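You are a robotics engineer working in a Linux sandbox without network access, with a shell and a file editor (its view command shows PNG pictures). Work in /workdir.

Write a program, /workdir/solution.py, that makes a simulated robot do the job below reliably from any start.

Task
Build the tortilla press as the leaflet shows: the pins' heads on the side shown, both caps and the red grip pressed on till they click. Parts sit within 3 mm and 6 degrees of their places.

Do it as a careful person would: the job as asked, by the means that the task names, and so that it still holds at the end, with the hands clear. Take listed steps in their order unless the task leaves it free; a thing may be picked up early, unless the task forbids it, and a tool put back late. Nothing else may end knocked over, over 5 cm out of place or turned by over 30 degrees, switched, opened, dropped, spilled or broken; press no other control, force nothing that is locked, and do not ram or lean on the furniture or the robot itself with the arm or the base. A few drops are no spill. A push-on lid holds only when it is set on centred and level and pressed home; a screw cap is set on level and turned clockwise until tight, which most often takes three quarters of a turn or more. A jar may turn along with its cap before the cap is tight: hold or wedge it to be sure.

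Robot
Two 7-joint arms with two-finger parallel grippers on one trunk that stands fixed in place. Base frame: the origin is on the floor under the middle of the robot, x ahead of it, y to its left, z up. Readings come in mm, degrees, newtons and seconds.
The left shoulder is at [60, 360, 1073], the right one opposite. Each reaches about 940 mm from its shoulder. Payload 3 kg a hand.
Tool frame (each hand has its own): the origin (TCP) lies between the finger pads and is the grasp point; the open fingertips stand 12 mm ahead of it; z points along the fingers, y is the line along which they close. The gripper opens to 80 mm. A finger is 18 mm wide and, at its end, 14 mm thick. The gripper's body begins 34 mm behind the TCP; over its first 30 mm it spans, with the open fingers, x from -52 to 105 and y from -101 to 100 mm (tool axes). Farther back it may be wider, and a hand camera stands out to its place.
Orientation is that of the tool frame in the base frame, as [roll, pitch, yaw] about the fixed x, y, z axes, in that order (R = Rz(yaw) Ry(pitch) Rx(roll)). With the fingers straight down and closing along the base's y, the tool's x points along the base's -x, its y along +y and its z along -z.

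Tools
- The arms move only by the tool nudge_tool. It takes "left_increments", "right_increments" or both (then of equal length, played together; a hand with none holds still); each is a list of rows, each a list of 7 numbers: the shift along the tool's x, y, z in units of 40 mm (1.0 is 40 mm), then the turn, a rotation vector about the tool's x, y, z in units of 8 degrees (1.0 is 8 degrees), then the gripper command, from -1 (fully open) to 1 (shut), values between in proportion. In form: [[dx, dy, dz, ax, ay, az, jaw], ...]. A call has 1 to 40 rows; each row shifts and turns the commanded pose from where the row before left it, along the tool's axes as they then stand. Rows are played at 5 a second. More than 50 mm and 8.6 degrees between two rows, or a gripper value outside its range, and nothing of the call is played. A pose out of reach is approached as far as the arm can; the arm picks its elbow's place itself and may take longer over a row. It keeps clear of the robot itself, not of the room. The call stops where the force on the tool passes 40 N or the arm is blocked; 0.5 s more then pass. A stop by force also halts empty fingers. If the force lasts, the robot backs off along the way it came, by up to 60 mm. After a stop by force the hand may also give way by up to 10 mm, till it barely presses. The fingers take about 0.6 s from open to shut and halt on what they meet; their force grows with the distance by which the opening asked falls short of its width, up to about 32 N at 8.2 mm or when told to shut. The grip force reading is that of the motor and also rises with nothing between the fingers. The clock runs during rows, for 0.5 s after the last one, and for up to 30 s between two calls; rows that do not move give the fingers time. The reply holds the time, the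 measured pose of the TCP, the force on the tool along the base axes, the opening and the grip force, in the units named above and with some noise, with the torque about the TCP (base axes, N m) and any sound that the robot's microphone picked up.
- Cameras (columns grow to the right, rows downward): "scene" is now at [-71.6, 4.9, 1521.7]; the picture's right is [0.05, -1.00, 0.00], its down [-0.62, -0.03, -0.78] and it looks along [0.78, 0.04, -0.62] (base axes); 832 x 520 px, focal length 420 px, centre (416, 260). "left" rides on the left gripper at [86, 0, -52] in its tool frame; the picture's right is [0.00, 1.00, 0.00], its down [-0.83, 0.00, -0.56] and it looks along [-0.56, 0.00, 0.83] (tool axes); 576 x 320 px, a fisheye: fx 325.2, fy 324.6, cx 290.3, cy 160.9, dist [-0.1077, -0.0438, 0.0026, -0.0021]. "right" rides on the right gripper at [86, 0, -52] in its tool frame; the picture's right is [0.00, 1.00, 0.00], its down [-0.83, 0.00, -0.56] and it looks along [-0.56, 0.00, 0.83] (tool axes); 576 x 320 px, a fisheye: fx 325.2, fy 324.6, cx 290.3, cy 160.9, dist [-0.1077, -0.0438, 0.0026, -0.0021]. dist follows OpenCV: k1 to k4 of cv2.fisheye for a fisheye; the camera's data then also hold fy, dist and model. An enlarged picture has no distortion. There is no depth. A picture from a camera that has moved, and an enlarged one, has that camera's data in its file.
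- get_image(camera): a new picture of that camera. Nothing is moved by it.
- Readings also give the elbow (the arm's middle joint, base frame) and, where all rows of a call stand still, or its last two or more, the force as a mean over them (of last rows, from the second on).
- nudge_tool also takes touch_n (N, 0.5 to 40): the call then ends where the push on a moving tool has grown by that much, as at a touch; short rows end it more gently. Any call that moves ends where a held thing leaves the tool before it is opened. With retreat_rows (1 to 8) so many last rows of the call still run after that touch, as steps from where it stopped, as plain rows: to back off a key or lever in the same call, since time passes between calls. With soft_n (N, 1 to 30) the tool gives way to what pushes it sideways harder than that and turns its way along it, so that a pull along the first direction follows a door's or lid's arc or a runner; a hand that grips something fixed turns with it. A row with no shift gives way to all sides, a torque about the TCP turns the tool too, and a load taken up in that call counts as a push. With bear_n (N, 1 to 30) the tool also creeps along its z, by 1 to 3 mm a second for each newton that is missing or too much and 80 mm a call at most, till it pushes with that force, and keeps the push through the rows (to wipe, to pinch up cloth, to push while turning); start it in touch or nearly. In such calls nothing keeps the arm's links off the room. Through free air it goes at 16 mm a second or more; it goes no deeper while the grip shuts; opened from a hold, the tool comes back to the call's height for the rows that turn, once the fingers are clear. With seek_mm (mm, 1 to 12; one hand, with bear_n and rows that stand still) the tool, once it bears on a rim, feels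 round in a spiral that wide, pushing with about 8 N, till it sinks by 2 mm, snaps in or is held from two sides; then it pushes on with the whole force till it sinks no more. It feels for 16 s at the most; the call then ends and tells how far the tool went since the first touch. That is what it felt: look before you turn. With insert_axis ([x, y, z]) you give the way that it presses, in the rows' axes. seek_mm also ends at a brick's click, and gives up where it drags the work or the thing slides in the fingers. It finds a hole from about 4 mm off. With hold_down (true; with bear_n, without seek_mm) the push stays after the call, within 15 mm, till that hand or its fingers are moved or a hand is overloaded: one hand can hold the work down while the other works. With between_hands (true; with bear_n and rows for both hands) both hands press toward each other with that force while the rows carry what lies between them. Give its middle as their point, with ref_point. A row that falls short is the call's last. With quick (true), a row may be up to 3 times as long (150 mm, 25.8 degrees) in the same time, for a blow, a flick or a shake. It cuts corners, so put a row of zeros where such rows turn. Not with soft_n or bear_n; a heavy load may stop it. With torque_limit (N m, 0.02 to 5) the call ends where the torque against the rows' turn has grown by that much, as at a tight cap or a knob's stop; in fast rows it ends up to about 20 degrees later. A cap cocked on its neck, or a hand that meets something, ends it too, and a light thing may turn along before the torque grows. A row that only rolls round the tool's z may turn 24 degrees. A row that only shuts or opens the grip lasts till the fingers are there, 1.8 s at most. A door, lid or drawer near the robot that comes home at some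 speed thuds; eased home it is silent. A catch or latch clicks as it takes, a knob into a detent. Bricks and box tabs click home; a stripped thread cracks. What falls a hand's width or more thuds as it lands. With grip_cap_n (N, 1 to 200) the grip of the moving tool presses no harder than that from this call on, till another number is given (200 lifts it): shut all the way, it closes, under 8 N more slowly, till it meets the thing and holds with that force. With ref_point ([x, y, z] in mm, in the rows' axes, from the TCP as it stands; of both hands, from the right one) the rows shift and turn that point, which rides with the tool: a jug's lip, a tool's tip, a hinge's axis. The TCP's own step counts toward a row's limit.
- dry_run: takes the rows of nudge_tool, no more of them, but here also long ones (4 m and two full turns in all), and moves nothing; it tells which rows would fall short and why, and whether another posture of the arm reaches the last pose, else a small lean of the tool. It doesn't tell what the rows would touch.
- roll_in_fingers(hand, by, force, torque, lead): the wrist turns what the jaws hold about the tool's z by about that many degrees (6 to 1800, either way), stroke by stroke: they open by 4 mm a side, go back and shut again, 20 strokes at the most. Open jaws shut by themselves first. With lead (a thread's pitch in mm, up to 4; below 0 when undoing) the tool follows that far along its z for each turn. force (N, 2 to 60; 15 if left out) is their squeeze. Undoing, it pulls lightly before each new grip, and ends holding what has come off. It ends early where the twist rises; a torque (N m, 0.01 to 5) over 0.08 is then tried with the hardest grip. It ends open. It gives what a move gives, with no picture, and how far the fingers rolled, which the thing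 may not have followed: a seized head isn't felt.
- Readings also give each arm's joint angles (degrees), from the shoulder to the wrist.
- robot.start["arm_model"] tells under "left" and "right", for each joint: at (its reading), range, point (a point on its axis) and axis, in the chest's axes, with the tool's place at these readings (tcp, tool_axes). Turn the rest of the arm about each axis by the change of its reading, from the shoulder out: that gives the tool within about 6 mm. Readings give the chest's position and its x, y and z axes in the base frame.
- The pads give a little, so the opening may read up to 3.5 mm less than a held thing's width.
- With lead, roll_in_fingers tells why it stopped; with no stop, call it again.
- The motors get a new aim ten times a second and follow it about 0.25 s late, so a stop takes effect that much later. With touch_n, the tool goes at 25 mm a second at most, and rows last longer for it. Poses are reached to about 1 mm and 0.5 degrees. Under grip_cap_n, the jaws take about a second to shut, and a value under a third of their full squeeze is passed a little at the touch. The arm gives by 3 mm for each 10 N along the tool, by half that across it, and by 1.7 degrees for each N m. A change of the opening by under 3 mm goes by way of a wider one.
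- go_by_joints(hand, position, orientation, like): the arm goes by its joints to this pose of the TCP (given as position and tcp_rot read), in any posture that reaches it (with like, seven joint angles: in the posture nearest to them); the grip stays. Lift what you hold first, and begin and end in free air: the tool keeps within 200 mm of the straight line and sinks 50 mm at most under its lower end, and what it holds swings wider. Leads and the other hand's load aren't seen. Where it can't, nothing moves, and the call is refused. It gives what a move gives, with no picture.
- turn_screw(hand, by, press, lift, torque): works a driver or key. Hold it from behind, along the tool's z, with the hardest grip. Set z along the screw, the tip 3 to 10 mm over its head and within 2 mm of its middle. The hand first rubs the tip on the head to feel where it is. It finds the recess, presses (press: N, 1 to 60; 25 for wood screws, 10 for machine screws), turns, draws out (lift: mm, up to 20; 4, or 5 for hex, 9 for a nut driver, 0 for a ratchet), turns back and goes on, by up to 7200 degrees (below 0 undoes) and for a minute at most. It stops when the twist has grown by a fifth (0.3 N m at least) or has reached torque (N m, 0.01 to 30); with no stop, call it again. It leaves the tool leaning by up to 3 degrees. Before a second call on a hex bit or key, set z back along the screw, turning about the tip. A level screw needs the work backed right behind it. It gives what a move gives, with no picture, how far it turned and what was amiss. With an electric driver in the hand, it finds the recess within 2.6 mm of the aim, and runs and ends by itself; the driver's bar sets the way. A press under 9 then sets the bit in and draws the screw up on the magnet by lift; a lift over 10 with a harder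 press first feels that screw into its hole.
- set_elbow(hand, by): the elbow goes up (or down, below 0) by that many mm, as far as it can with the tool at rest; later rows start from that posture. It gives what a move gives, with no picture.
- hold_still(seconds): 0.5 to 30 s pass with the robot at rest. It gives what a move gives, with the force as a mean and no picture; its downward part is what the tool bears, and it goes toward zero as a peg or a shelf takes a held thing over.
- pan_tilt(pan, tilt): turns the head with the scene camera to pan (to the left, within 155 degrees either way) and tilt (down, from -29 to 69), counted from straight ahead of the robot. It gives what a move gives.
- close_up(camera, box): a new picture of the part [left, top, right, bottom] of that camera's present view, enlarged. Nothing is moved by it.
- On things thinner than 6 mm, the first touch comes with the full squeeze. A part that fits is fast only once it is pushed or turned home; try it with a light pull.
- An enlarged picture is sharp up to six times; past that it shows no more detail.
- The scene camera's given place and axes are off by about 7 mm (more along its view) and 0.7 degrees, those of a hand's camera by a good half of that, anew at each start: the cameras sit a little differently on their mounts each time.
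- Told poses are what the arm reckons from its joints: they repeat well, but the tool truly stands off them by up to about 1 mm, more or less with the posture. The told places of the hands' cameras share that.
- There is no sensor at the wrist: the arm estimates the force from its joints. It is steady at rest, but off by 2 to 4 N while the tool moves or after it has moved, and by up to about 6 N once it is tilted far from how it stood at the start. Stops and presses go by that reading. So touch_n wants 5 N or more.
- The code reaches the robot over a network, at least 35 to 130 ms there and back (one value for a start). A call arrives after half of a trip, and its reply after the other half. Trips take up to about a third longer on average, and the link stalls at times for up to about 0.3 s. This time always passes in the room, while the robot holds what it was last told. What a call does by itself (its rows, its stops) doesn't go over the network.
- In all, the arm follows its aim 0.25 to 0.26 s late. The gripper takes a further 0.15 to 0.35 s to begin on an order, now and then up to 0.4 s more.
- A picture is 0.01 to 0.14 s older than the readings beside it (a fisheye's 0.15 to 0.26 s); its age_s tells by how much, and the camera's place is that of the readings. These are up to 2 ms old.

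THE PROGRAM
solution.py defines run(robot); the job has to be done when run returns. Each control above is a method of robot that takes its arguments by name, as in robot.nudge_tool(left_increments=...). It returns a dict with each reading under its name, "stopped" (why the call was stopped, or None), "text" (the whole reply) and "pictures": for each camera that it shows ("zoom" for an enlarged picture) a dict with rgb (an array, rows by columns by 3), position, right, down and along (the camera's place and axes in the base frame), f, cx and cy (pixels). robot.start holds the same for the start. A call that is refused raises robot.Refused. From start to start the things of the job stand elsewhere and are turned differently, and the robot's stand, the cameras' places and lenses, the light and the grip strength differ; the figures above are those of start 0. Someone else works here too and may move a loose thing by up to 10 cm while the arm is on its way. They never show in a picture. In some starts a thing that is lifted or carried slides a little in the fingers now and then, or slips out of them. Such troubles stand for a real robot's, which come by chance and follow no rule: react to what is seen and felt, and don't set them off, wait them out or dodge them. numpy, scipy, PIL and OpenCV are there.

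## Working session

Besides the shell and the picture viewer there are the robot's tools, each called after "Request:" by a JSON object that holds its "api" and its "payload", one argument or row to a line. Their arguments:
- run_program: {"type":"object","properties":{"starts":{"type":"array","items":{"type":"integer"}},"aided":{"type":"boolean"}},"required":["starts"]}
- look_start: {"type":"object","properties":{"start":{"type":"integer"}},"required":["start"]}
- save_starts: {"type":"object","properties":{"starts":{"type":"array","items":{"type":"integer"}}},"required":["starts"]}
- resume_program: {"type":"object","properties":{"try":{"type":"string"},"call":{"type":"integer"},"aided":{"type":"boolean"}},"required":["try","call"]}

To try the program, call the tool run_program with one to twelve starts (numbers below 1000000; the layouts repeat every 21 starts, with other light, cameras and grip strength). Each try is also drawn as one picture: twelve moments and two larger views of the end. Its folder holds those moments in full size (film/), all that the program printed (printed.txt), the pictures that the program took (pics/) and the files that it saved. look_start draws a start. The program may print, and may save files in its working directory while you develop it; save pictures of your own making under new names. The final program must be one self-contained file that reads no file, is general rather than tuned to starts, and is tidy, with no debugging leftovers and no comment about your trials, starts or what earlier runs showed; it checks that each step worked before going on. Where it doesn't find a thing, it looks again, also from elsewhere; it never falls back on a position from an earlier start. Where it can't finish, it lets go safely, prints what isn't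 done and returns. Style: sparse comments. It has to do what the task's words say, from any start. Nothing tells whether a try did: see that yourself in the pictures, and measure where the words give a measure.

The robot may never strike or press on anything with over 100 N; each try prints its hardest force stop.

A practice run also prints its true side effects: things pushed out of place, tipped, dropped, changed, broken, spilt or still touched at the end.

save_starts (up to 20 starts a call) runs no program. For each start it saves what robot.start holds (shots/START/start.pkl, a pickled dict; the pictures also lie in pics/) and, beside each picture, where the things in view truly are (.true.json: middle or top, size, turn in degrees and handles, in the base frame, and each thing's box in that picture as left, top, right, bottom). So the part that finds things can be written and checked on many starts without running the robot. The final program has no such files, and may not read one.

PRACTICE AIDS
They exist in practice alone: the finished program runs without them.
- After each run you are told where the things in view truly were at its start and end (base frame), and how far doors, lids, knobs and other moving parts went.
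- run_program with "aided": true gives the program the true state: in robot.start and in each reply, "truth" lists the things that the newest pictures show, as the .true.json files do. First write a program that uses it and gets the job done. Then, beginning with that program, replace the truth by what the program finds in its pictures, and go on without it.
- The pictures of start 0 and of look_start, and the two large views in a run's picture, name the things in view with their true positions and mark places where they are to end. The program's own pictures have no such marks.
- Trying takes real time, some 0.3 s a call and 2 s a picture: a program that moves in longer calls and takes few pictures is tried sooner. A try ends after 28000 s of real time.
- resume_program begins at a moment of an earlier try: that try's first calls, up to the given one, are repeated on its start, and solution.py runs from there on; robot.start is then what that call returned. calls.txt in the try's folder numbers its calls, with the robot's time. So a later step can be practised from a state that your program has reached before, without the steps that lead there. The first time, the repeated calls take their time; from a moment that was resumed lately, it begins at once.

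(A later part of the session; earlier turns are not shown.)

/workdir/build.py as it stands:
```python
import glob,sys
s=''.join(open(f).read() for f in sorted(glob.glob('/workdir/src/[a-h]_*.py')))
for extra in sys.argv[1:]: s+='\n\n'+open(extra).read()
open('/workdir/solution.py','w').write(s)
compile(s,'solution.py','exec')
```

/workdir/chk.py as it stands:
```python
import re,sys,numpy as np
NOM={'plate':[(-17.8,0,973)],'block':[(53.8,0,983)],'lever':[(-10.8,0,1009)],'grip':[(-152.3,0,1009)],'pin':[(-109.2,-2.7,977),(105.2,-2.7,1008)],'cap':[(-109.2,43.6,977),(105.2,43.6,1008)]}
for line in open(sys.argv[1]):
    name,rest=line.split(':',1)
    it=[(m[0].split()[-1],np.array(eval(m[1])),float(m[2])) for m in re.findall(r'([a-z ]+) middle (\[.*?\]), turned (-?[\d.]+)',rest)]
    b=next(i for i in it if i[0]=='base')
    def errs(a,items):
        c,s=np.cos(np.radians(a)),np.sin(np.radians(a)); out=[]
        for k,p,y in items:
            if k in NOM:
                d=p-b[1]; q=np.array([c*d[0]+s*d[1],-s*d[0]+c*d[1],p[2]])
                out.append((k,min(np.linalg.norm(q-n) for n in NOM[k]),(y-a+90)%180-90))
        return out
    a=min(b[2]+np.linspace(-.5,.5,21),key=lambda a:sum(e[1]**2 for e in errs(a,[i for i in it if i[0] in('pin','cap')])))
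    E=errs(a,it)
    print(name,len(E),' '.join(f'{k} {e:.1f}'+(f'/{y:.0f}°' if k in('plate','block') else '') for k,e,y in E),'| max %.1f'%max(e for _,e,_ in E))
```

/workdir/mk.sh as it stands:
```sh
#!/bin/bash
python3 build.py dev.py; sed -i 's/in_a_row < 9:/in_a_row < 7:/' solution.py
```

View /workdir/runs/051_start123/film.png

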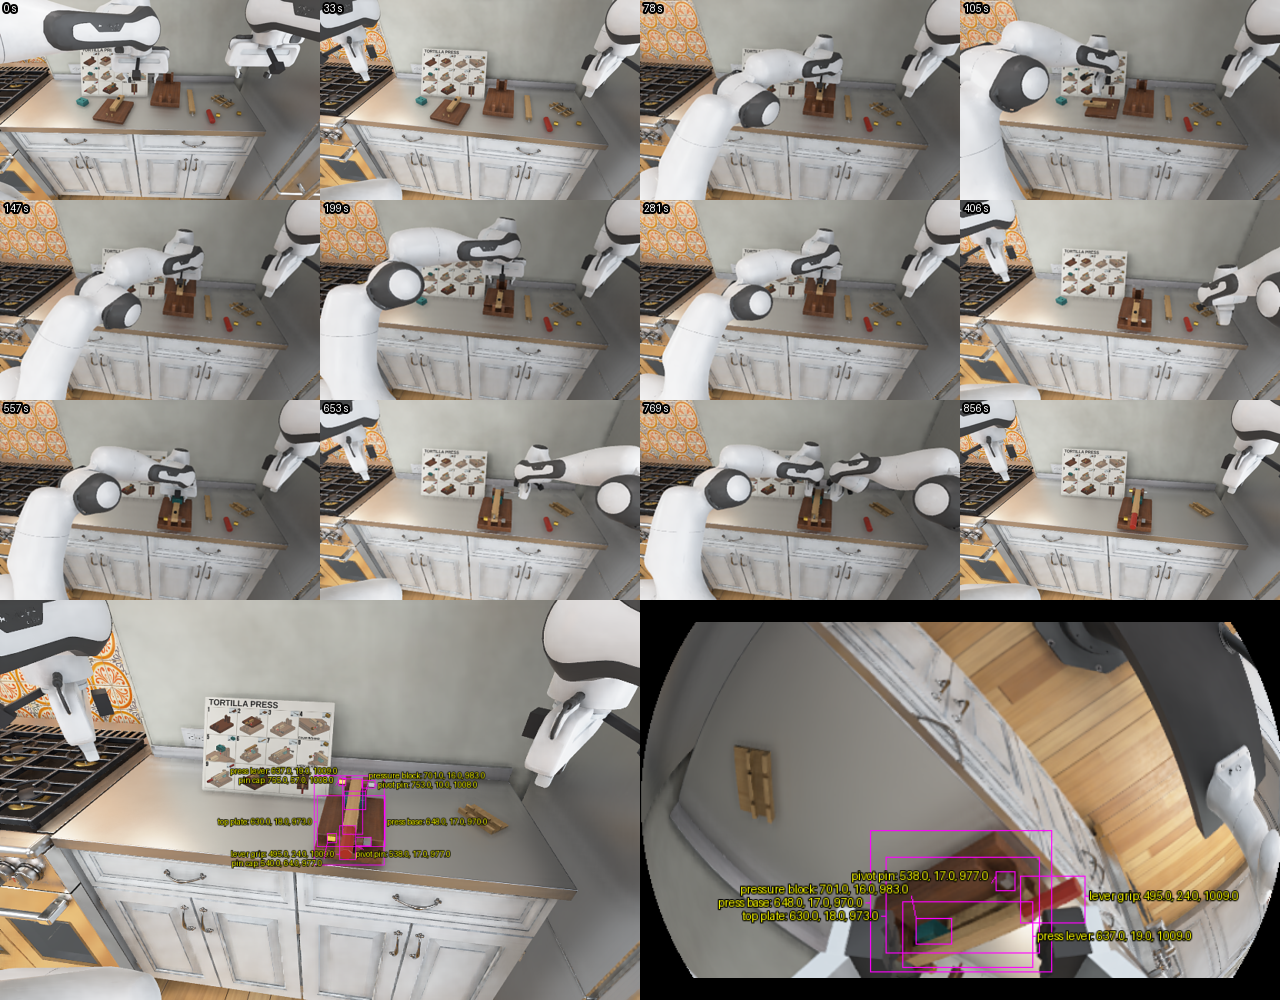

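Request:
{"api": "run_program", "payload": {
  "starts": [127,128,129,130,131,132,133,134,135]
}}

```text
start 127: the program ran to its end; ended at 711 s after 367 calls; force stops 0; side effects: none; picture: runs/052_start127/film.png
truly, at the start (base frame, mm): press base middle [746.0, -76.0, 970.0], turned 4.0 degrees; top plate middle [650.0, 199.0, 940.0], turned 79.0 degrees; pressure block middle [659.0, 390.0, 930.0], turned -19.0 degrees; press lever middle [735.0, -205.0, 926.0], turned -179.0 degrees; pivot pin middle [820.0, -381.0, 930.0], turned 93.0 degrees; pivot pin middle [876.0, -379.0, 930.0], turned 93.0 degrees; lever grip middle [593.0, -301.0, 929.0], turned 179.0 degrees; pin cap middle [725.0, -276.0, 924.0], turned 31.0 degrees; pin cap middle [655.0, -422.0, 924.0], turned 27.0 degrees; tortilla press leaflet middle [870.0, 279.0, 1048.0], turned -91.0 degrees
truly, at the end (base frame, mm): press base middle [650.0, -32.0, 970.0], turned -5.0 degrees; top plate middle [633.0, -30.0, 973.0], turned -5.0 degrees; pressure block middle [705.0, -37.0, 983.0], turned 175.0 degrees; press lever middle [640.0, -31.0, 1009.0], turned -5.0 degrees; pivot pin middle [541.0, -26.0, 977.0], turned -4.0 degrees; pivot pin middle [755.0, -43.0, 1008.0], turned -5.0 degrees; lever grip middle [499.0, -19.0, 1009.0], turned 37.0 degrees; pin cap middle [759.0, 3.0, 1008.0], turned -5.0 degrees; pin cap middle [545.0, 20.0, 977.0], turned -5.0 degrees
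truly, parts that move: wrap drawer slides from 0 (shut) to 357 (open) mm: 0 at the start, 0 to 0 on the way, 0 at the end; baking tool drawer slides from 0 (shut) to 357 (open) mm: 0 at the start, 0 to 0 on the way, 0 at the end
Setback: the left hand did not get to its place (stopped in row 21 (left hand): the held thing left the tool; the commanded pose is now the measured one).
The press is built.

start 128: the program ran to its end; ended at 738 s after 374 calls; force stops 0; side effects: none; picture: runs/052_start128/film.png
truly, at the start (base frame, mm): press base middle [725.0, 70.0, 970.0], turned 173.0 degrees; top plate middle [674.0, 335.0, 940.0], turned -94.0 degrees; pressure block middle [544.0, 447.0, 930.0], turned -178.0 degrees; press lever middle [727.0, -71.0, 926.0], turned 180.0 degrees; pivot pin middle [838.0, -155.0, 930.0], turned 83.0 degrees; pivot pin middle [893.0, -162.0, 930.0], turned 83.0 degrees; lever grip middle [710.0, -132.0, 929.0], turned -164.0 degrees; pin cap middle [684.0, -242.0, 924.0], turned -15.0 degrees; pin cap middle [535.0, -163.0, 924.0], turned -6.0 degrees; tortilla press leaflet middle [879.0, 410.0, 1048.0], turned -90.0 degrees; pin rest middle [864.0, -172.0, 923.0], turned -97.0 degrees
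truly, at the end (base frame, mm): press base middle [640.0, 114.0, 970.0], turned -2.0 degrees; top plate middle [623.0, 115.0, 973.0], turned -2.0 degrees; pressure block middle [694.0, 112.0, 983.0], turned 178.0 degrees; press lever middle [631.0, 114.0, 1009.0], turned -7.0 degrees; pivot pin middle [531.0, 114.0, 977.0], turned -2.0 degrees; pivot pin middle [746.0, 108.0, 1008.0], turned -2.0 degrees; lever grip middle [489.0, 118.0, 1009.0], turned -22.0 degrees; pin cap middle [747.0, 154.0, 1008.0], turned -2.0 degrees; pin cap middle [533.0, 161.0, 977.0], turned -2.0 degrees
truly, parts that move: wrap drawer slides from 0 (shut) to 357 (open) mm: 0 at the start, 0 to 0 on the way, 0 at the end; baking tool drawer slides from 0 (shut) to 357 (open) mm: 0 at the start, 0 to 0 on the way, 0 at the end
Setback: the lever is not where it was.
The press is built.

start 129: the program ran to its end; ended at 1016 s after 511 calls; force stops 0; side effects: none; picture: runs/052_start129/film.png
truly, at the start (base frame, mm): press base middle [797.0, 83.0, 970.0], turned 2.0 degrees; top plate middle [619.0, 351.0, 940.0], turned 76.0 degrees; pressure block middle [634.0, 540.0, 930.0], turned 178.0 degrees; press lever middle [726.0, -62.0, 926.0], turned 171.0 degrees; pivot pin middle [833.0, -253.0, 930.0], turned 114.0 degrees; pivot pin middle [884.0, -231.0, 930.0], turned 114.0 degrees; lever grip middle [751.0, -163.0, 929.0], turned 175.0 degrees; pin cap middle [609.0, -130.0, 924.0], turned 4.0 degrees; pin cap middle [623.0, -309.0, 924.0], turned -26.0 degrees; pin rest middle [864.0, -254.0, 923.0], turned -66.0 degrees
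truly, at the end (base frame, mm): press base middle [646.0, 127.0, 970.0], turned -1.0 degrees; top plate middle [628.0, 128.0, 973.0], turned -1.0 degrees; pressure block middle [700.0, 126.0, 983.0], turned 178.0 degrees; press lever middle [636.0, 127.0, 1009.0], turned -4.0 degrees; pivot pin middle [537.0, 126.0, 977.0], turned -1.0 degrees; pivot pin middle [752.0, 123.0, 1008.0], turned 179.0 degrees; lever grip middle [494.0, 130.0, 1009.0], turned 77.0 degrees; pin cap middle [538.0, 172.0, 977.0], turned -1.0 degrees; pin cap middle [753.0, 170.0, 1008.0], turned -1.0 degrees
truly, parts that move: wrap drawer slides from 0 (shut) to 357 (open) mm: 0 at the start, 0 to 0 on the way, 0 at the end; baking tool drawer slides from 0 (shut) to 357 (open) mm: 0 at the start, 0 to 0 on the way, 0 at the end
Setback: the plate does not go in.
Setback: the left hand did not get to its place (stopped in row 7 (left hand): the held thing left the tool; the commanded pose is now the measured one).
Setback: the left hand did not get to its place (stopped in row 29 (left hand): the held thing left the tool; the commanded pose is now the measured one).
Setback: the right hand did not get to its place (stopped in row 19 (right hand): the held thing left the tool; the commanded pose is now the measured one).
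The press is built.

start 130: the program ran to its end; ended at 690 s after 355 calls; force stops 0; side effects: none; picture: runs/052_start130/film.png
truly, at the start (base frame, mm): press base middle [829.0, 72.0, 970.0], turned -3.0 degrees; top plate middle [694.0, 302.0, 940.0], turned -82.0 degrees; pressure block middle [630.0, 529.0, 930.0], turned -74.0 degrees; press lever middle [770.0, -76.0, 926.0], turned 177.0 degrees; pivot pin middle [760.0, -205.0, 930.0], turned 101.0 degrees; pivot pin middle [815.0, -194.0, 930.0], turned 101.0 degrees; lever grip middle [649.0, -138.0, 929.0], turned -174.0 degrees; pin cap middle [628.0, -231.0, 924.0], turned 0.0 degrees; pin cap middle [626.0, -295.0, 924.0], turned -34.0 degrees; pin rest middle [790.0, -213.0, 923.0], turned -79.0 degrees
truly, at the end (base frame, mm): press base middle [697.0, 112.0, 970.0], turned -1.0 degrees; top plate middle [679.0, 113.0, 973.0], turned -1.0 degrees; pressure block middle [751.0, 111.0, 983.0], turned 179.0 degrees; press lever middle [686.0, 112.0, 1009.0], turned -6.0 degrees; pivot pin middle [803.0, 107.0, 1008.0], turned -1.0 degrees; pivot pin middle [588.0, 112.0, 977.0], turned -1.0 degrees; lever grip middle [544.0, 115.0, 1009.0], turned 60.0 degrees; pin cap middle [589.0, 158.0, 977.0], turned -1.0 degrees; pin cap middle [804.0, 153.0, 1008.0], turned -1.0 degrees
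truly, parts that move: wrap drawer slides from 0 (shut) to 357 (open) mm: 0 at the start, 0 to 0 on the way, 0 at the end; baking tool drawer slides from 0 (shut) to 357 (open) mm: 0 at the start, 0 to 0 on the way, 0 at the end
The press is built.

start 131: the program ran to its end; ended at 627 s after 340 calls; force stops 0; side effects: none; picture: runs/052_start131/film.png
truly, at the start (base frame, mm): press base middle [752.0, 78.0, 970.0], turned 1.0 degrees; top plate middle [645.0, 376.0, 940.0], turned -92.0 degrees; pressure block middle [645.0, 601.0, 930.0], turned -135.0 degrees; press lever middle [754.0, -52.0, 926.0], turned 179.0 degrees; pivot pin middle [811.0, -146.0, 930.0], turned 50.0 degrees; pivot pin middle [854.0, -182.0, 930.0], turned 50.0 degrees; lever grip middle [584.0, -158.0, 929.0], turned 171.0 degrees; pin cap middle [540.0, -86.0, 924.0], turned -16.0 degrees; pin cap middle [609.0, -309.0, 924.0], turned -29.0 degrees; tortilla press leaflet middle [861.0, 392.0, 1048.0], turned -89.0 degrees; pin rest middle [824.0, -174.0, 923.0], turned -130.0 degrees
truly, at the end (base frame, mm): press base middle [649.0, 91.0, 970.0], turned 0.0 degrees; top plate middle [631.0, 91.0, 973.0], turned 0.0 degrees; pressure block middle [703.0, 91.0, 983.0], turned 180.0 degrees; press lever middle [639.0, 91.0, 1009.0], turned -2.0 degrees; pivot pin middle [755.0, 88.0, 1008.0], turned 0.0 degrees; pivot pin middle [540.0, 87.0, 977.0], turned 0.0 degrees; lever grip middle [497.0, 90.0, 1009.0], turned 75.0 degrees; pin cap middle [540.0, 133.0, 977.0], turned 0.0 degrees; pin cap middle [755.0, 134.0, 1008.0], turned 0.0 degrees
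truly, parts that move: wrap drawer slides from 0 (shut) to 357 (open) mm: 0 at the start, 0 to 0 on the way, 0 at the end; baking tool drawer slides from 0 (shut) to 357 (open) mm: 0 at the start, 0 to 0 on the way, 0 at the end
Setback: the plate is not where it was.
Setback: the right hand did not get to its place (stopped in row 10 (right hand): the held thing left the tool; the commanded pose is now the measured one).
The press is built.

start 132: the program ran to its end; ended at 878 s after 433 calls; force stops 0; side effects: none; picture: runs/052_start132/film.png
truly, at the start (base frame, mm): press base middle [750.0, -76.0, 970.0], turned 172.0 degrees; top plate middle [652.0, 139.0, 940.0], turned -176.0 degrees; pressure block middle [588.0, 372.0, 930.0], turned -147.0 degrees; press lever middle [709.0, -210.0, 926.0], turned 180.0 degrees; pivot pin middle [778.0, -322.0, 930.0], turned 123.0 degrees; pivot pin middle [825.0, -292.0, 930.0], turned 123.0 degrees; lever grip middle [626.0, -275.0, 929.0], turned -171.0 degrees; pin cap middle [637.0, -330.0, 924.0], turned 17.0 degrees; pin cap middle [639.0, -389.0, 924.0], turned -29.0 degrees; tortilla press leaflet middle [879.0, 260.0, 1048.0], turned -90.0 degrees
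truly, at the end (base frame, mm): press base middle [645.0, 24.0, 970.0], turned 11.0 degrees; top plate middle [628.0, 20.0, 973.0], turned 10.0 degrees; pressure block middle [697.0, 33.0, 983.0], turned 10.0 degrees; press lever middle [635.0, 23.0, 1009.0], turned 12.0 degrees; pivot pin middle [750.0, 41.0, 1008.0], turned 11.0 degrees; pivot pin middle [539.0, 1.0, 977.0], turned 10.0 degrees; lever grip middle [496.0, -5.0, 1009.0], turned -58.0 degrees; pin cap middle [530.0, 46.0, 977.0], turned 10.0 degrees; pin cap middle [741.0, 87.0, 1008.0], turned 11.0 degrees
truly, parts that move: wrap drawer slides from 0 (shut) to 357 (open) mm: 0 at the start, 0 to 0 on the way, 0 at the end; baking tool drawer slides from 0 (shut) to 357 (open) mm: 0 at the start, 0 to 0 on the way, 0 at the end
Setback: the base is not where it was.
Setback: the cap is not where it was.
The press is built.

start 133: the program ran to its end; ended at 607 s after 319 calls; force stops 0; side effects: none; picture: runs/052_start133/film.png
truly, at the start (base frame, mm): press base middle [796.0, 15.0, 970.0], turned -1.0 degrees; top plate middle [657.0, 247.0, 940.0], turned 104.0 degrees; pressure block middle [595.0, 437.0, 930.0], turned -129.0 degrees; press lever middle [791.0, -124.0, 926.0], turned -174.0 degrees; pivot pin middle [783.0, -258.0, 930.0], turned 78.0 degrees; pivot pin middle [838.0, -269.0, 930.0], turned 78.0 degrees; lever grip middle [582.0, -146.0, 929.0], turned 180.0 degrees; pin cap middle [657.0, -294.0, 924.0], turned 26.0 degrees; pin cap middle [561.0, -354.0, 924.0], turned 10.0 degrees; tortilla press leaflet middle [879.0, 360.0, 1048.0], turned -90.0 degrees; pin rest middle [807.0, -277.0, 923.0], turned -102.0 degrees
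truly, at the end (base frame, mm): press base middle [653.0, 61.0, 970.0], turned -3.0 degrees; top plate middle [635.0, 62.0, 973.0], turned -3.0 degrees; pressure block middle [707.0, 57.0, 983.0], turned -4.0 degrees; press lever middle [642.0, 62.0, 1009.0], turned -4.0 degrees; pivot pin middle [758.0, 52.0, 1008.0], turned -3.0 degrees; pivot pin middle [544.0, 63.0, 977.0], turned -3.0 degrees; lever grip middle [500.0, 69.0, 1009.0], turned 68.0 degrees; pin cap middle [760.0, 98.0, 1008.0], turned -3.0 degrees; pin cap middle [546.0, 110.0, 977.0], turned -3.0 degrees
truly, parts that move: wrap drawer slides from 0 (shut) to 357 (open) mm: 0 at the start, 0 to 0 on the way, 0 at the end; baking tool drawer slides from 0 (shut) to 357 (open) mm: 0 at the start, 0 to 0 on the way, 0 at the end
Setback: the cap has slipped out of the hand.
The press is built.

start 134: the program ran to its end; ended at 850 s after 438 calls; force stops 2, the hardest at 40 N; side effects: none; picture: runs/052_start134/film.png
truly, at the start (base frame, mm): press base middle [766.0, 23.0, 970.0], turned 171.0 degrees; top plate middle [696.0, 296.0, 940.0], turned -99.0 degrees; pressure block middle [624.0, 499.0, 930.0], turned -60.0 degrees; press lever middle [759.0, -110.0, 926.0], turned 180.0 degrees; pivot pin middle [751.0, -293.0, 930.0], turned 58.0 degrees; pivot pin middle [798.0, -322.0, 930.0], turned 58.0 degrees; lever grip middle [784.0, -199.0, 929.0], turned 171.0 degrees; pin cap middle [608.0, -186.0, 924.0], turned 5.0 degrees; pin cap middle [675.0, -217.0, 924.0], turned -21.0 degrees; tortilla press leaflet middle [917.0, 387.0, 1048.0], turned -88.0 degrees; pin rest middle [767.0, -319.0, 923.0], turned -122.0 degrees
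truly, at the end (base frame, mm): press base middle [690.0, 96.0, 970.0], turned 6.0 degrees; top plate middle [673.0, 95.0, 973.0], turned 6.0 degrees; pressure block middle [744.0, 102.0, 983.0], turned 6.0 degrees; press lever middle [680.0, 96.0, 1009.0], turned 7.0 degrees; pivot pin middle [796.0, 103.0, 1008.0], turned 6.0 degrees; pivot pin middle [583.0, 81.0, 977.0], turned 6.0 degrees; lever grip middle [539.0, 82.0, 1009.0], turned 60.0 degrees; pin cap middle [791.0, 150.0, 1008.0], turned 6.0 degrees; pin cap middle [578.0, 128.0, 977.0], turned 6.0 degrees
truly, parts that move: wrap drawer slides from 0 (shut) to 357 (open) mm: 0 at the start, 0 to 0 on the way, 0 at the end; baking tool drawer slides from 0 (shut) to 357 (open) mm: 0 at the start, 0 to 0 on the way, 0 at the end
Setback: the base met something.
Setback: the left hand did not get to its place (stopped in row 7 (left hand): the held thing left the tool; the commanded pose is now the measured one).
Setback: the left hand did not get to its place (stopped in row 10 (left hand): the held thing left the tool; the commanded pose is now the measured one).
Setback: the lever is not where it was.
The press is built.

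start 135: the program ran to its end; ended at 660 s after 316 calls; force stops 0; side effects: none; picture: runs/052_start135/film.png
truly, at the start (base frame, mm): press base middle [781.0, 39.0, 970.0], turned -175.0 degrees; top plate middle [641.0, 263.0, 940.0], turned 178.0 degrees; pressure block middle [600.0, 415.0, 930.0], turned 62.0 degrees; press lever middle [736.0, -104.0, 926.0], turned 175.0 degrees; pivot pin middle [733.0, -289.0, 930.0], turned 69.0 degrees; pivot pin middle [785.0, -310.0, 930.0], turned 69.0 degrees; lever grip middle [725.0, -195.0, 929.0], turned 156.0 degrees; pin cap middle [619.0, -220.0, 924.0], turned -1.0 degrees; pin cap middle [570.0, -316.0, 924.0], turned -30.0 degrees; pin rest middle [754.0, -312.0, 923.0], turned -111.0 degrees; tortilla press leaflet middle [877.0, 364.0, 1048.0], turned -90.0 degrees
truly, at the end (base frame, mm): press base middle [646.0, 74.0, 970.0], turned 1.0 degrees; top plate middle [629.0, 74.0, 973.0], turned 1.0 degrees; pressure block middle [700.0, 75.0, 983.0], turned -179.0 degrees; press lever middle [635.0, 74.0, 1009.0], turned 1.0 degrees; pivot pin middle [752.0, 72.0, 1008.0], turned 1.0 degrees; pivot pin middle [537.0, 69.0, 977.0], turned 1.0 degrees; lever grip middle [493.0, 71.0, 1009.0], turned 76.0 degrees; pin cap middle [751.0, 119.0, 1008.0], turned 1.0 degrees; pin cap middle [536.0, 116.0, 977.0], turned 1.0 degrees
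truly, parts that move: wrap drawer slides from 0 (shut) to 357 (open) mm: 0 at the start, 0 to 0 on the way, 0 at the end; baking tool drawer slides from 0 (shut) to 357 (open) mm: 0 at the start, 0 to 0 on the way, 0 at the end
The press is built.
```

```bash
cd /workdir && cat > t052.txt <<'E'
127: press base middle [650.0, -32.0, 970.0], turned -5.0 degrees; top plate middle [633.0, -30.0, 973.0], turned -5.0 degrees; pressure block middle [705.0, -37.0, 983.0], turned 175.0 degrees; press lever middle [640.0, -31.0, 1009.0], turned -5.0 degrees; pivot pin middle [541.0, -26.0, 977.0], turned -4.0 degrees; pivot pin middle [755.0, -43.0, 1008.0], turned -5.0 degrees; lever grip middle [499.0, -19.0, 1009.0], turned 37.0 degrees; pin cap middle [759.0, 3.0, 1008.0], turned -5.0 degrees; pin cap middle [545.0, 20.0, 977.0], turned -5.0 degrees
128: press base middle [640.0, 114.0, 970.0], turned -2.0 degrees; top plate middle [623.0, 115.0, 973.0], turned -2.0 degrees; pressure block middle [694.0, 112.0, 983.0], turned 178.0 degrees; press lever middle [631.0, 114.0, 1009.0], turned -7.0 degrees; pivot pin middle [531.0, 114.0, 977.0], turned -2.0 degrees; pivot pin middle [746.0, 108.0, 1008.0], turned -2.0 degrees; lever grip middle [489.0, 118.0, 1009.0], turned -22.0 degrees; pin cap middle [747.0, 154.0, 1008.0], turned -2.0 degrees; pin cap middle [533.0, 161.0, 977.0], turned -2.0 degrees
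129: press base middle [646.0, 127.0, 970.0], turned -1.0 degrees; top plate middle [628.0, 128.0, 973.0], turned -1.0 degrees; pressure block middle [700.0, 126.0, 983.0], turned 178.0 degrees; press lever middle [636.0, 127.0, 1009.0], turned -4.0 degrees; pivot pin middle [537.0, 126.0, 977.0], turned -1.0 degrees; pivot pin middle [752.0, 123.0, 1008.0], turned 179.0 degrees; lever grip middle [494.0, 130.0, 1009.0], turned 77.0 degrees; pin cap middle [538.0, 172.0, 977.0], turned -1.0 degrees; pin cap middle [753.0, 170.0, 1008.0], turned -1.0 degrees
130: press base middle [697.0, 112.0, 970.0], turned -1.0 degrees; top plate middle [679.0, 113.0, 973.0], turned -1.0 degrees; pressure block middle [751.0, 111.0, 983.0], turned 179.0 degrees; press lever middle [686.0, 112.0, 1009.0], turned -6.0 degrees; pivot pin middle [803.0, 107.0, 1008.0], turned -1.0 degrees; pivot pin middle [588.0, 112.0, 977.0], turned -1.0 degrees; lever grip middle [544.0, 115.0, 1009.0], turned 60.0 degrees; pin cap middle [589.0, 158.0, 977.0], turned -1.0 degrees; pin cap middle [804.0, 153.0, 1008.0], turned -1.0 degrees
131: press base middle [649.0, 91.0, 970.0], turned 0.0 degrees; top plate middle [631.0, 91.0, 973.0], turned 0.0 degrees; pressure block middle [703.0, 91.0, 983.0], turned 180.0 degrees; press lever middle [639.0, 91.0, 1009.0], turned -2.0 degrees; pivot pin middle [755.0, 88.0, 1008.0], turned 0.0 degrees; pivot pin middle [540.0, 87.0, 977.0], turned 0.0 degrees; lever grip middle [497.0, 90.0, 1009.0], turned 75.0 degrees; pin cap middle [540.0, 133.0, 977.0], turned 0.0 degrees; pin cap middle [755.0, 134.0, 1008.0], turned 0.0 degrees
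132: press base middle [645.0, 24.0, 970.0], turned 11.0 degrees; top plate middle [628.0, 20.0, 973.0], turned 10.0 degrees; pressure block middle [697.0, 33.0, 983.0], turned 10.0 degrees; press lever middle [635.0, 23.0, 1009.0], turned 12.0 degrees; pivot pin middle [750.0, 41.0, 1008.0], turned 11.0 degrees; pivot pin middle [539.0, 1.0, 977.0], turned 10.0 degrees; lever grip middle [496.0, -5.0, 1009.0], turned -58.0 degrees; pin cap middle [530.0, 46.0, 977.0], turned 10.0 degrees; pin cap middle [741.0, 87.0, 1008.0], turned 11.0 degrees
133: press base middle [653.0, 61.0, 970.0], turned -3.0 degrees; top plate middle [635.0, 62.0, 973.0], turned -3.0 degrees; pressure block middle [707.0, 57.0, 983.0], turned -4.0 degrees; press lever middle [642.0, 62.0, 1009.0], turned -4.0 degrees; pivot pin middle [758.0, 52.0, 1008.0], turned -3.0 degrees; pivot pin middle [544.0, 63.0, 977.0], turned -3.0 degrees; lever grip middle [500.0, 69.0, 1009.0], turned 68.0 degrees; pin cap middle [760.0, 98.0, 1008.0], turned -3.0 degrees; pin cap middle [546.0, 110.0, 977.0], turned -3.0 degrees
134: press base middle [690.0, 96.0, 970.0], turned 6.0 degrees; top plate middle [673.0, 95.0, 973.0], turned 6.0 degrees; pressure block middle [744.0, 102.0, 983.0], turned 6.0 degrees; press lever middle [680.0, 96.0, 1009.0], turned 7.0 degrees; pivot pin middle [796.0, 103.0, 1008.0], turned 6.0 degrees; pivot pin middle [583.0, 81.0, 977.0], turned 6.0 degrees; lever grip middle [539.0, 82.0, 1009.0], turned 60.0 degrees; pin cap middle [791.0, 150.0, 1008.0], turned 6.0 degrees; pin cap middle [578.0, 128.0, 977.0], turned 6.0 degrees
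135: press base middle [646.0, 74.0, 970.0], turned 1.0 degrees; top plate middle [629.0, 74.0, 973.0], turned 1.0 degrees; pressure block middle [700.0, 75.0, 983.0], turned -179.0 degrees; press lever middle [635.0, 74.0, 1009.0], turned 1.0 degrees; pivot pin middle [752.0, 72.0, 1008.0], turned 1.0 degrees; pivot pin middle [537.0, 69.0, 977.0], turned 1.0 degrees; lever grip middle [493.0, 71.0, 1009.0], turned 76.0 degrees; pin cap middle [751.0, 119.0, 1008.0], turned 1.0 degrees; pin cap middle [536.0, 116.0, 977.0], turned 1.0 degrees
E
python3 chk.py t052.txt; cat runs/052_start134/printed.txt; grep -n -i "stop" runs/052_start134/calls.txt | head
```

```text
127 8 plate 0.9/-0° block 1.5/-0° lever 0.8 pin 0.1 pin 0.4 grip 1.1 cap 0.6 cap 0.4 | max 1.5
128 8 plate 0.9/-0° block 0.4/-0° lever 1.8 pin 0.8 pin 0.9 grip 1.5 cap 0.6 cap 0.8 | max 1.8
129 8 plate 0.8/-0° block 0.4/-1° lever 0.8 pin 0.4 pin 0.8 grip 1.0 cap 0.6 cap 1.5 | max 1.5
130 8 plate 0.6/0° block 0.4/0° lever 0.3 pin 0.9 pin 0.2 grip 1.0 cap 0.3 cap 0.8 | max 1.0
131 8 plate 0.2/-0° block 0.3/-0° lever 0.8 pin 1.0 pin 0.9 grip 0.6 cap 1.3 cap 1.4 | max 1.4
132 8 plate 0.8/-1° block 1.4/-1° lever 1.2 pin 1.2 pin 0.8 grip 0.8 cap 0.6 cap 1.0 | max 1.4
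133 8 plate 0.2/0° block 1.2/-1° lever 0.5 pin 0.7 pin 1.1 grip 0.9 cap 1.0 cap 0.4 | max 1.2
134 8 plate 1.1/0° block 0.7/0° lever 1.3 pin 1.4 pin 1.9 grip 1.5 cap 0.7 cap 1.1 | max 1.9
135 8 plate 0.8/0° block 0.3/0° lever 0.3 pin 1.1 pin 0.8 grip 1.1 cap 0.4 cap 0.2 | max 1.1
Setback: the base met something.
Setback: the left hand did not get to its place (stopped in row 7 (left hand): the held thing left the tool; the commanded pose is now the measured one).
Setback: the left hand did not get to its place (stopped in row 10 (left hand): the held thing left the tool; the commanded pose is now the measured one).
Setback: the lever is not where it was.
The press is built.
```

View /workdir/runs/052_start134/film.png

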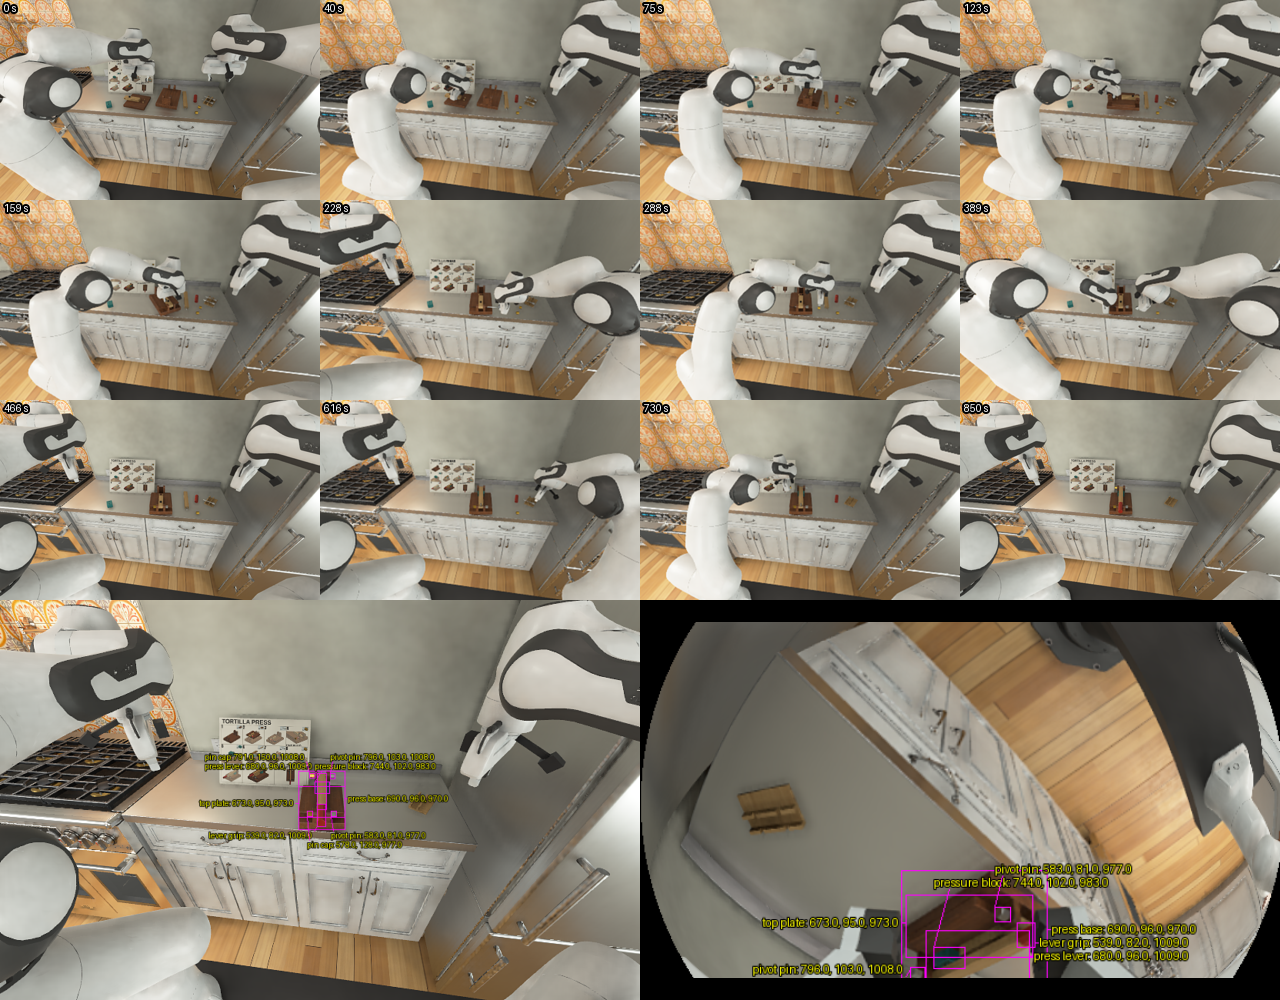

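```bash
cd /workdir && printf '\nhigh pin\n' > dev.cfg && ./mk.sh
```

```text
(no output)
```

Request:
{"api": "run_program", "payload": {
  "starts": [134,123,129],
  "aided": true
}}

```text
start 134: the program ran to its end; ended at 533 s after 274 calls; force stops 0; side effects: none; picture: runs/053_start134/film.png
truly, at the start (base frame, mm): press base middle [766.0, 23.0, 970.0], turned 171.0 degrees; top plate middle [696.0, 296.0, 940.0], turned -99.0 degrees; pressure block middle [624.0, 499.0, 930.0], turned -60.0 degrees; press lever middle [759.0, -110.0, 926.0], turned 180.0 degrees; pivot pin middle [751.0, -293.0, 930.0], turned 58.0 degrees; pivot pin middle [798.0, -322.0, 930.0], turned 58.0 degrees; lever grip middle [784.0, -199.0, 929.0], turned 171.0 degrees; pin cap middle [608.0, -186.0, 924.0], turned 5.0 degrees; pin cap middle [675.0, -217.0, 924.0], turned -21.0 degrees; tortilla press leaflet middle [917.0, 387.0, 1048.0], turned -88.0 degrees; pin rest middle [767.0, -319.0, 923.0], turned -122.0 degrees
truly, at the end (base frame, mm): press base middle [693.0, 97.0, 970.0], turned 6.0 degrees; top plate middle [675.0, 95.0, 973.0], turned 6.0 degrees; pressure block middle [746.0, 103.0, 983.0], turned 6.0 degrees; press lever middle [682.0, 96.0, 1009.0], turned 5.0 degrees; pivot pin middle [751.0, -293.0, 930.0], turned -74.0 degrees; pivot pin middle [584.0, 82.0, 977.0], turned 6.0 degrees; lever grip middle [784.0, -199.0, 929.0], turned 171.0 degrees; pin cap middle [608.0, -186.0, 924.0], turned 5.0 degrees; pin cap middle [579.0, 128.0, 977.0], turned 6.0 degrees; tortilla press leaflet middle [917.0, 387.0, 1048.0], turned -88.0 degrees; wrap drawer middle [735.0, -124.0, 756.0], slid to 0.0 (shut 0.0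, open 357.0)
truly, parts that move: wrap drawer slides from 0 (shut) to 357 (open) mm: 0 at the start, 0 to 0 on the way, 0 at the end; baking tool drawer slides from 0 (shut) to 357 (open) mm: 0 at the start, 0 to 0 on the way, 0 at the end
................................................................................................................................................................
.......................................................................................................................................................................................................
.......................................................................................................................................................................................................
.......................................................................................................................................................................................................
.......................................................................................................................................................................................................
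.......................................................................................................................................................................................................
.......................................................................................................................................................................................................
.......................................................................................................................................................................................................
.......................................................................................................................................................................................................
.......................................................................................................................................................................................................
.......................................................................................................................................................................................................
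.......................................................................................................................................................................................................

[274 533s] END 5 ['157 the block is not where it was', '189 the block is not seen in the hand'] pp 0.2 lp 0.9 lc 1.3 bb 0.6 ll 0.3 cpu 38

start 123: the program ran to its end; ended at 936 s after 538 calls; force stops 1, the hardest at 40 N; side effects: none; picture: runs/053_start123/film.png
truly, at the start (base frame, mm): press base middle [808.0, -21.0, 970.0], turned -6.0 degrees; top plate middle [650.0, 270.0, 940.0], turned 169.0 degrees; pressure block middle [704.0, 480.0, 930.0], turned -26.0 degrees; press lever middle [728.0, -166.0, 926.0], turned 177.0 degrees; pivot pin middle [719.0, -369.0, 930.0], turned 127.0 degrees; pivot pin middle [763.0, -335.0, 930.0], turned 127.0 degrees; lever grip middle [595.0, -254.0, 929.0], turned -178.0 degrees; pin cap middle [611.0, -298.0, 924.0], turned -18.0 degrees; pin cap middle [629.0, -417.0, 924.0], turned -10.0 degrees
truly, at the end (base frame, mm): press base middle [651.0, 11.0, 970.0], turned -6.0 degrees; top plate middle [634.0, 13.0, 973.0], turned -6.0 degrees; pressure block middle [705.0, 5.0, 983.0], turned 174.0 degrees; press lever middle [641.0, 12.0, 1009.0], turned -5.0 degrees; pivot pin middle [718.0, -368.0, 930.0], turned 70.0 degrees; pivot pin middle [543.0, 19.0, 977.0], turned -6.0 degrees; lever grip middle [595.0, -254.0, 929.0], turned -178.0 degrees; pin cap middle [611.0, -298.0, 924.0], turned -18.0 degrees; pin cap middle [548.0, 65.0, 977.0], turned -6.0 degrees; tortilla press leaflet middle [879.0, 310.0, 1048.0], turned -90.0 degrees; wrap drawer middle [685.0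, -174.0, 756.0], slid to 0.0 (shut 0.0, open 357.0); pin rest middle [749.0, -362.0, 923.0], turned -53.0 degrees
truly, parts that move: wrap drawer slides from 0 (shut) to 357 (open) mm: 0 at the start, 0 to 0 on the way, 0 at the end; baking tool drawer slides from 0 (shut) to 357 (open) mm: 0 at the start, 0 to 0 on the way, 0 at the end
..........................................................................................................
.......................................................................................................................................................................................................
.......................................................................................................................................................................................................
.......................................................................................................................................................................................................
.......................................................................................................................................................................................................
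.......................................................................................................................................................................................................
.......................................................................................................................................................................................................
.......................................................................................................................................................................................................
.......................................................................................................................................................................................................
.......................................................................................................................................................................................................
.......................................................................................................................................................................................................
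.......................................................................................................................................................................................................

[538 936s] END 5 ['80 the plate is held badly', '186 the plate is held badly', '283 the plate is not seen in the hand', '371 the base met something'] pp 0.8 lp 1.3 lc 1.5 bb 0.5 ll 0.8 cpu 58

start 129: the program ran to its end; ended at 440 s after 226 calls; force stops 0; side effects: none; picture: runs/053_start129/film.png
truly, at the start (base frame, mm): press base middle [797.0, 83.0, 970.0], turned 2.0 degrees; top plate middle [619.0, 351.0, 940.0], turned 76.0 degrees; pressure block middle [634.0, 540.0, 930.0], turned 178.0 degrees; press lever middle [726.0, -62.0, 926.0], turned 171.0 degrees; pivot pin middle [833.0, -253.0, 930.0], turned 114.0 degrees; pivot pin middle [884.0, -231.0, 930.0], turned 114.0 degrees; lever grip middle [751.0, -163.0, 929.0], turned 175.0 degrees; pin cap middle [609.0, -130.0, 924.0], turned 4.0 degrees; pin cap middle [623.0, -309.0, 924.0], turned -26.0 degrees; pin rest middle [864.0, -254.0, 923.0], turned -66.0 degrees
truly, at the end (base frame, mm): press base middle [650.0, 127.0, 970.0], turned -1.0 degrees; top plate middle [632.0, 128.0, 973.0], turned -1.0 degrees; pressure block middle [704.0, 126.0, 983.0], turned 179.0 degrees; press lever middle [639.0, 127.0, 1009.0], turned -2.0 degrees; pivot pin middle [541.0, 125.0, 977.0], turned 0.0 degrees; pivot pin middle [884.0, -231.0, 930.0], turned -45.0 degrees; lever grip middle [751.0, -163.0, 929.0], turned 175.0 degrees; pin cap middle [541.0, 172.0, 977.0], turned -1.0 degrees; pin cap middle [623.0, -309.0, 924.0], turned -26.0 degrees; tortilla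 press leaflet middle [846.0, 453.0, 1048.0], turned -90.0 degrees; wrap drawer middle [685.0, -74.0, 756.0], slid to 0.0 (shut 0.0, open 357.0)
truly, parts that move: wrap drawer slides from 0 (shut) to 357 (open) mm: 0 at the start, 0 to 0 on the way, 0 at the end; baking tool drawer slides from 0 (shut) to 357 (open) mm: 0 at the start, 0 to 0 on the way, 0 at the end
.......................................................................................................................................................
.......................................................................................................................................................................................................
.......................................................................................................................................................................................................
.......................................................................................................................................................................................................
.......................................................................................................................................................................................................
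.......................................................................................................................................................................................................
.......................................................................................................................................................................................................
.......................................................................................................................................................................................................
.......................................................................................................................................................................................................
.......................................................................................................................................................................................................
.......................................................................................................................................................................................................
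.......................................................................................................................................................................................................

[226 440s] END 5 ['24 the plate has slipped out of the hand', '121 the cap has slipped out of the hand'] pp 0.9 lp 0.3 lc 0.5 bb 0.6 ll 0.2 cpu 36
```

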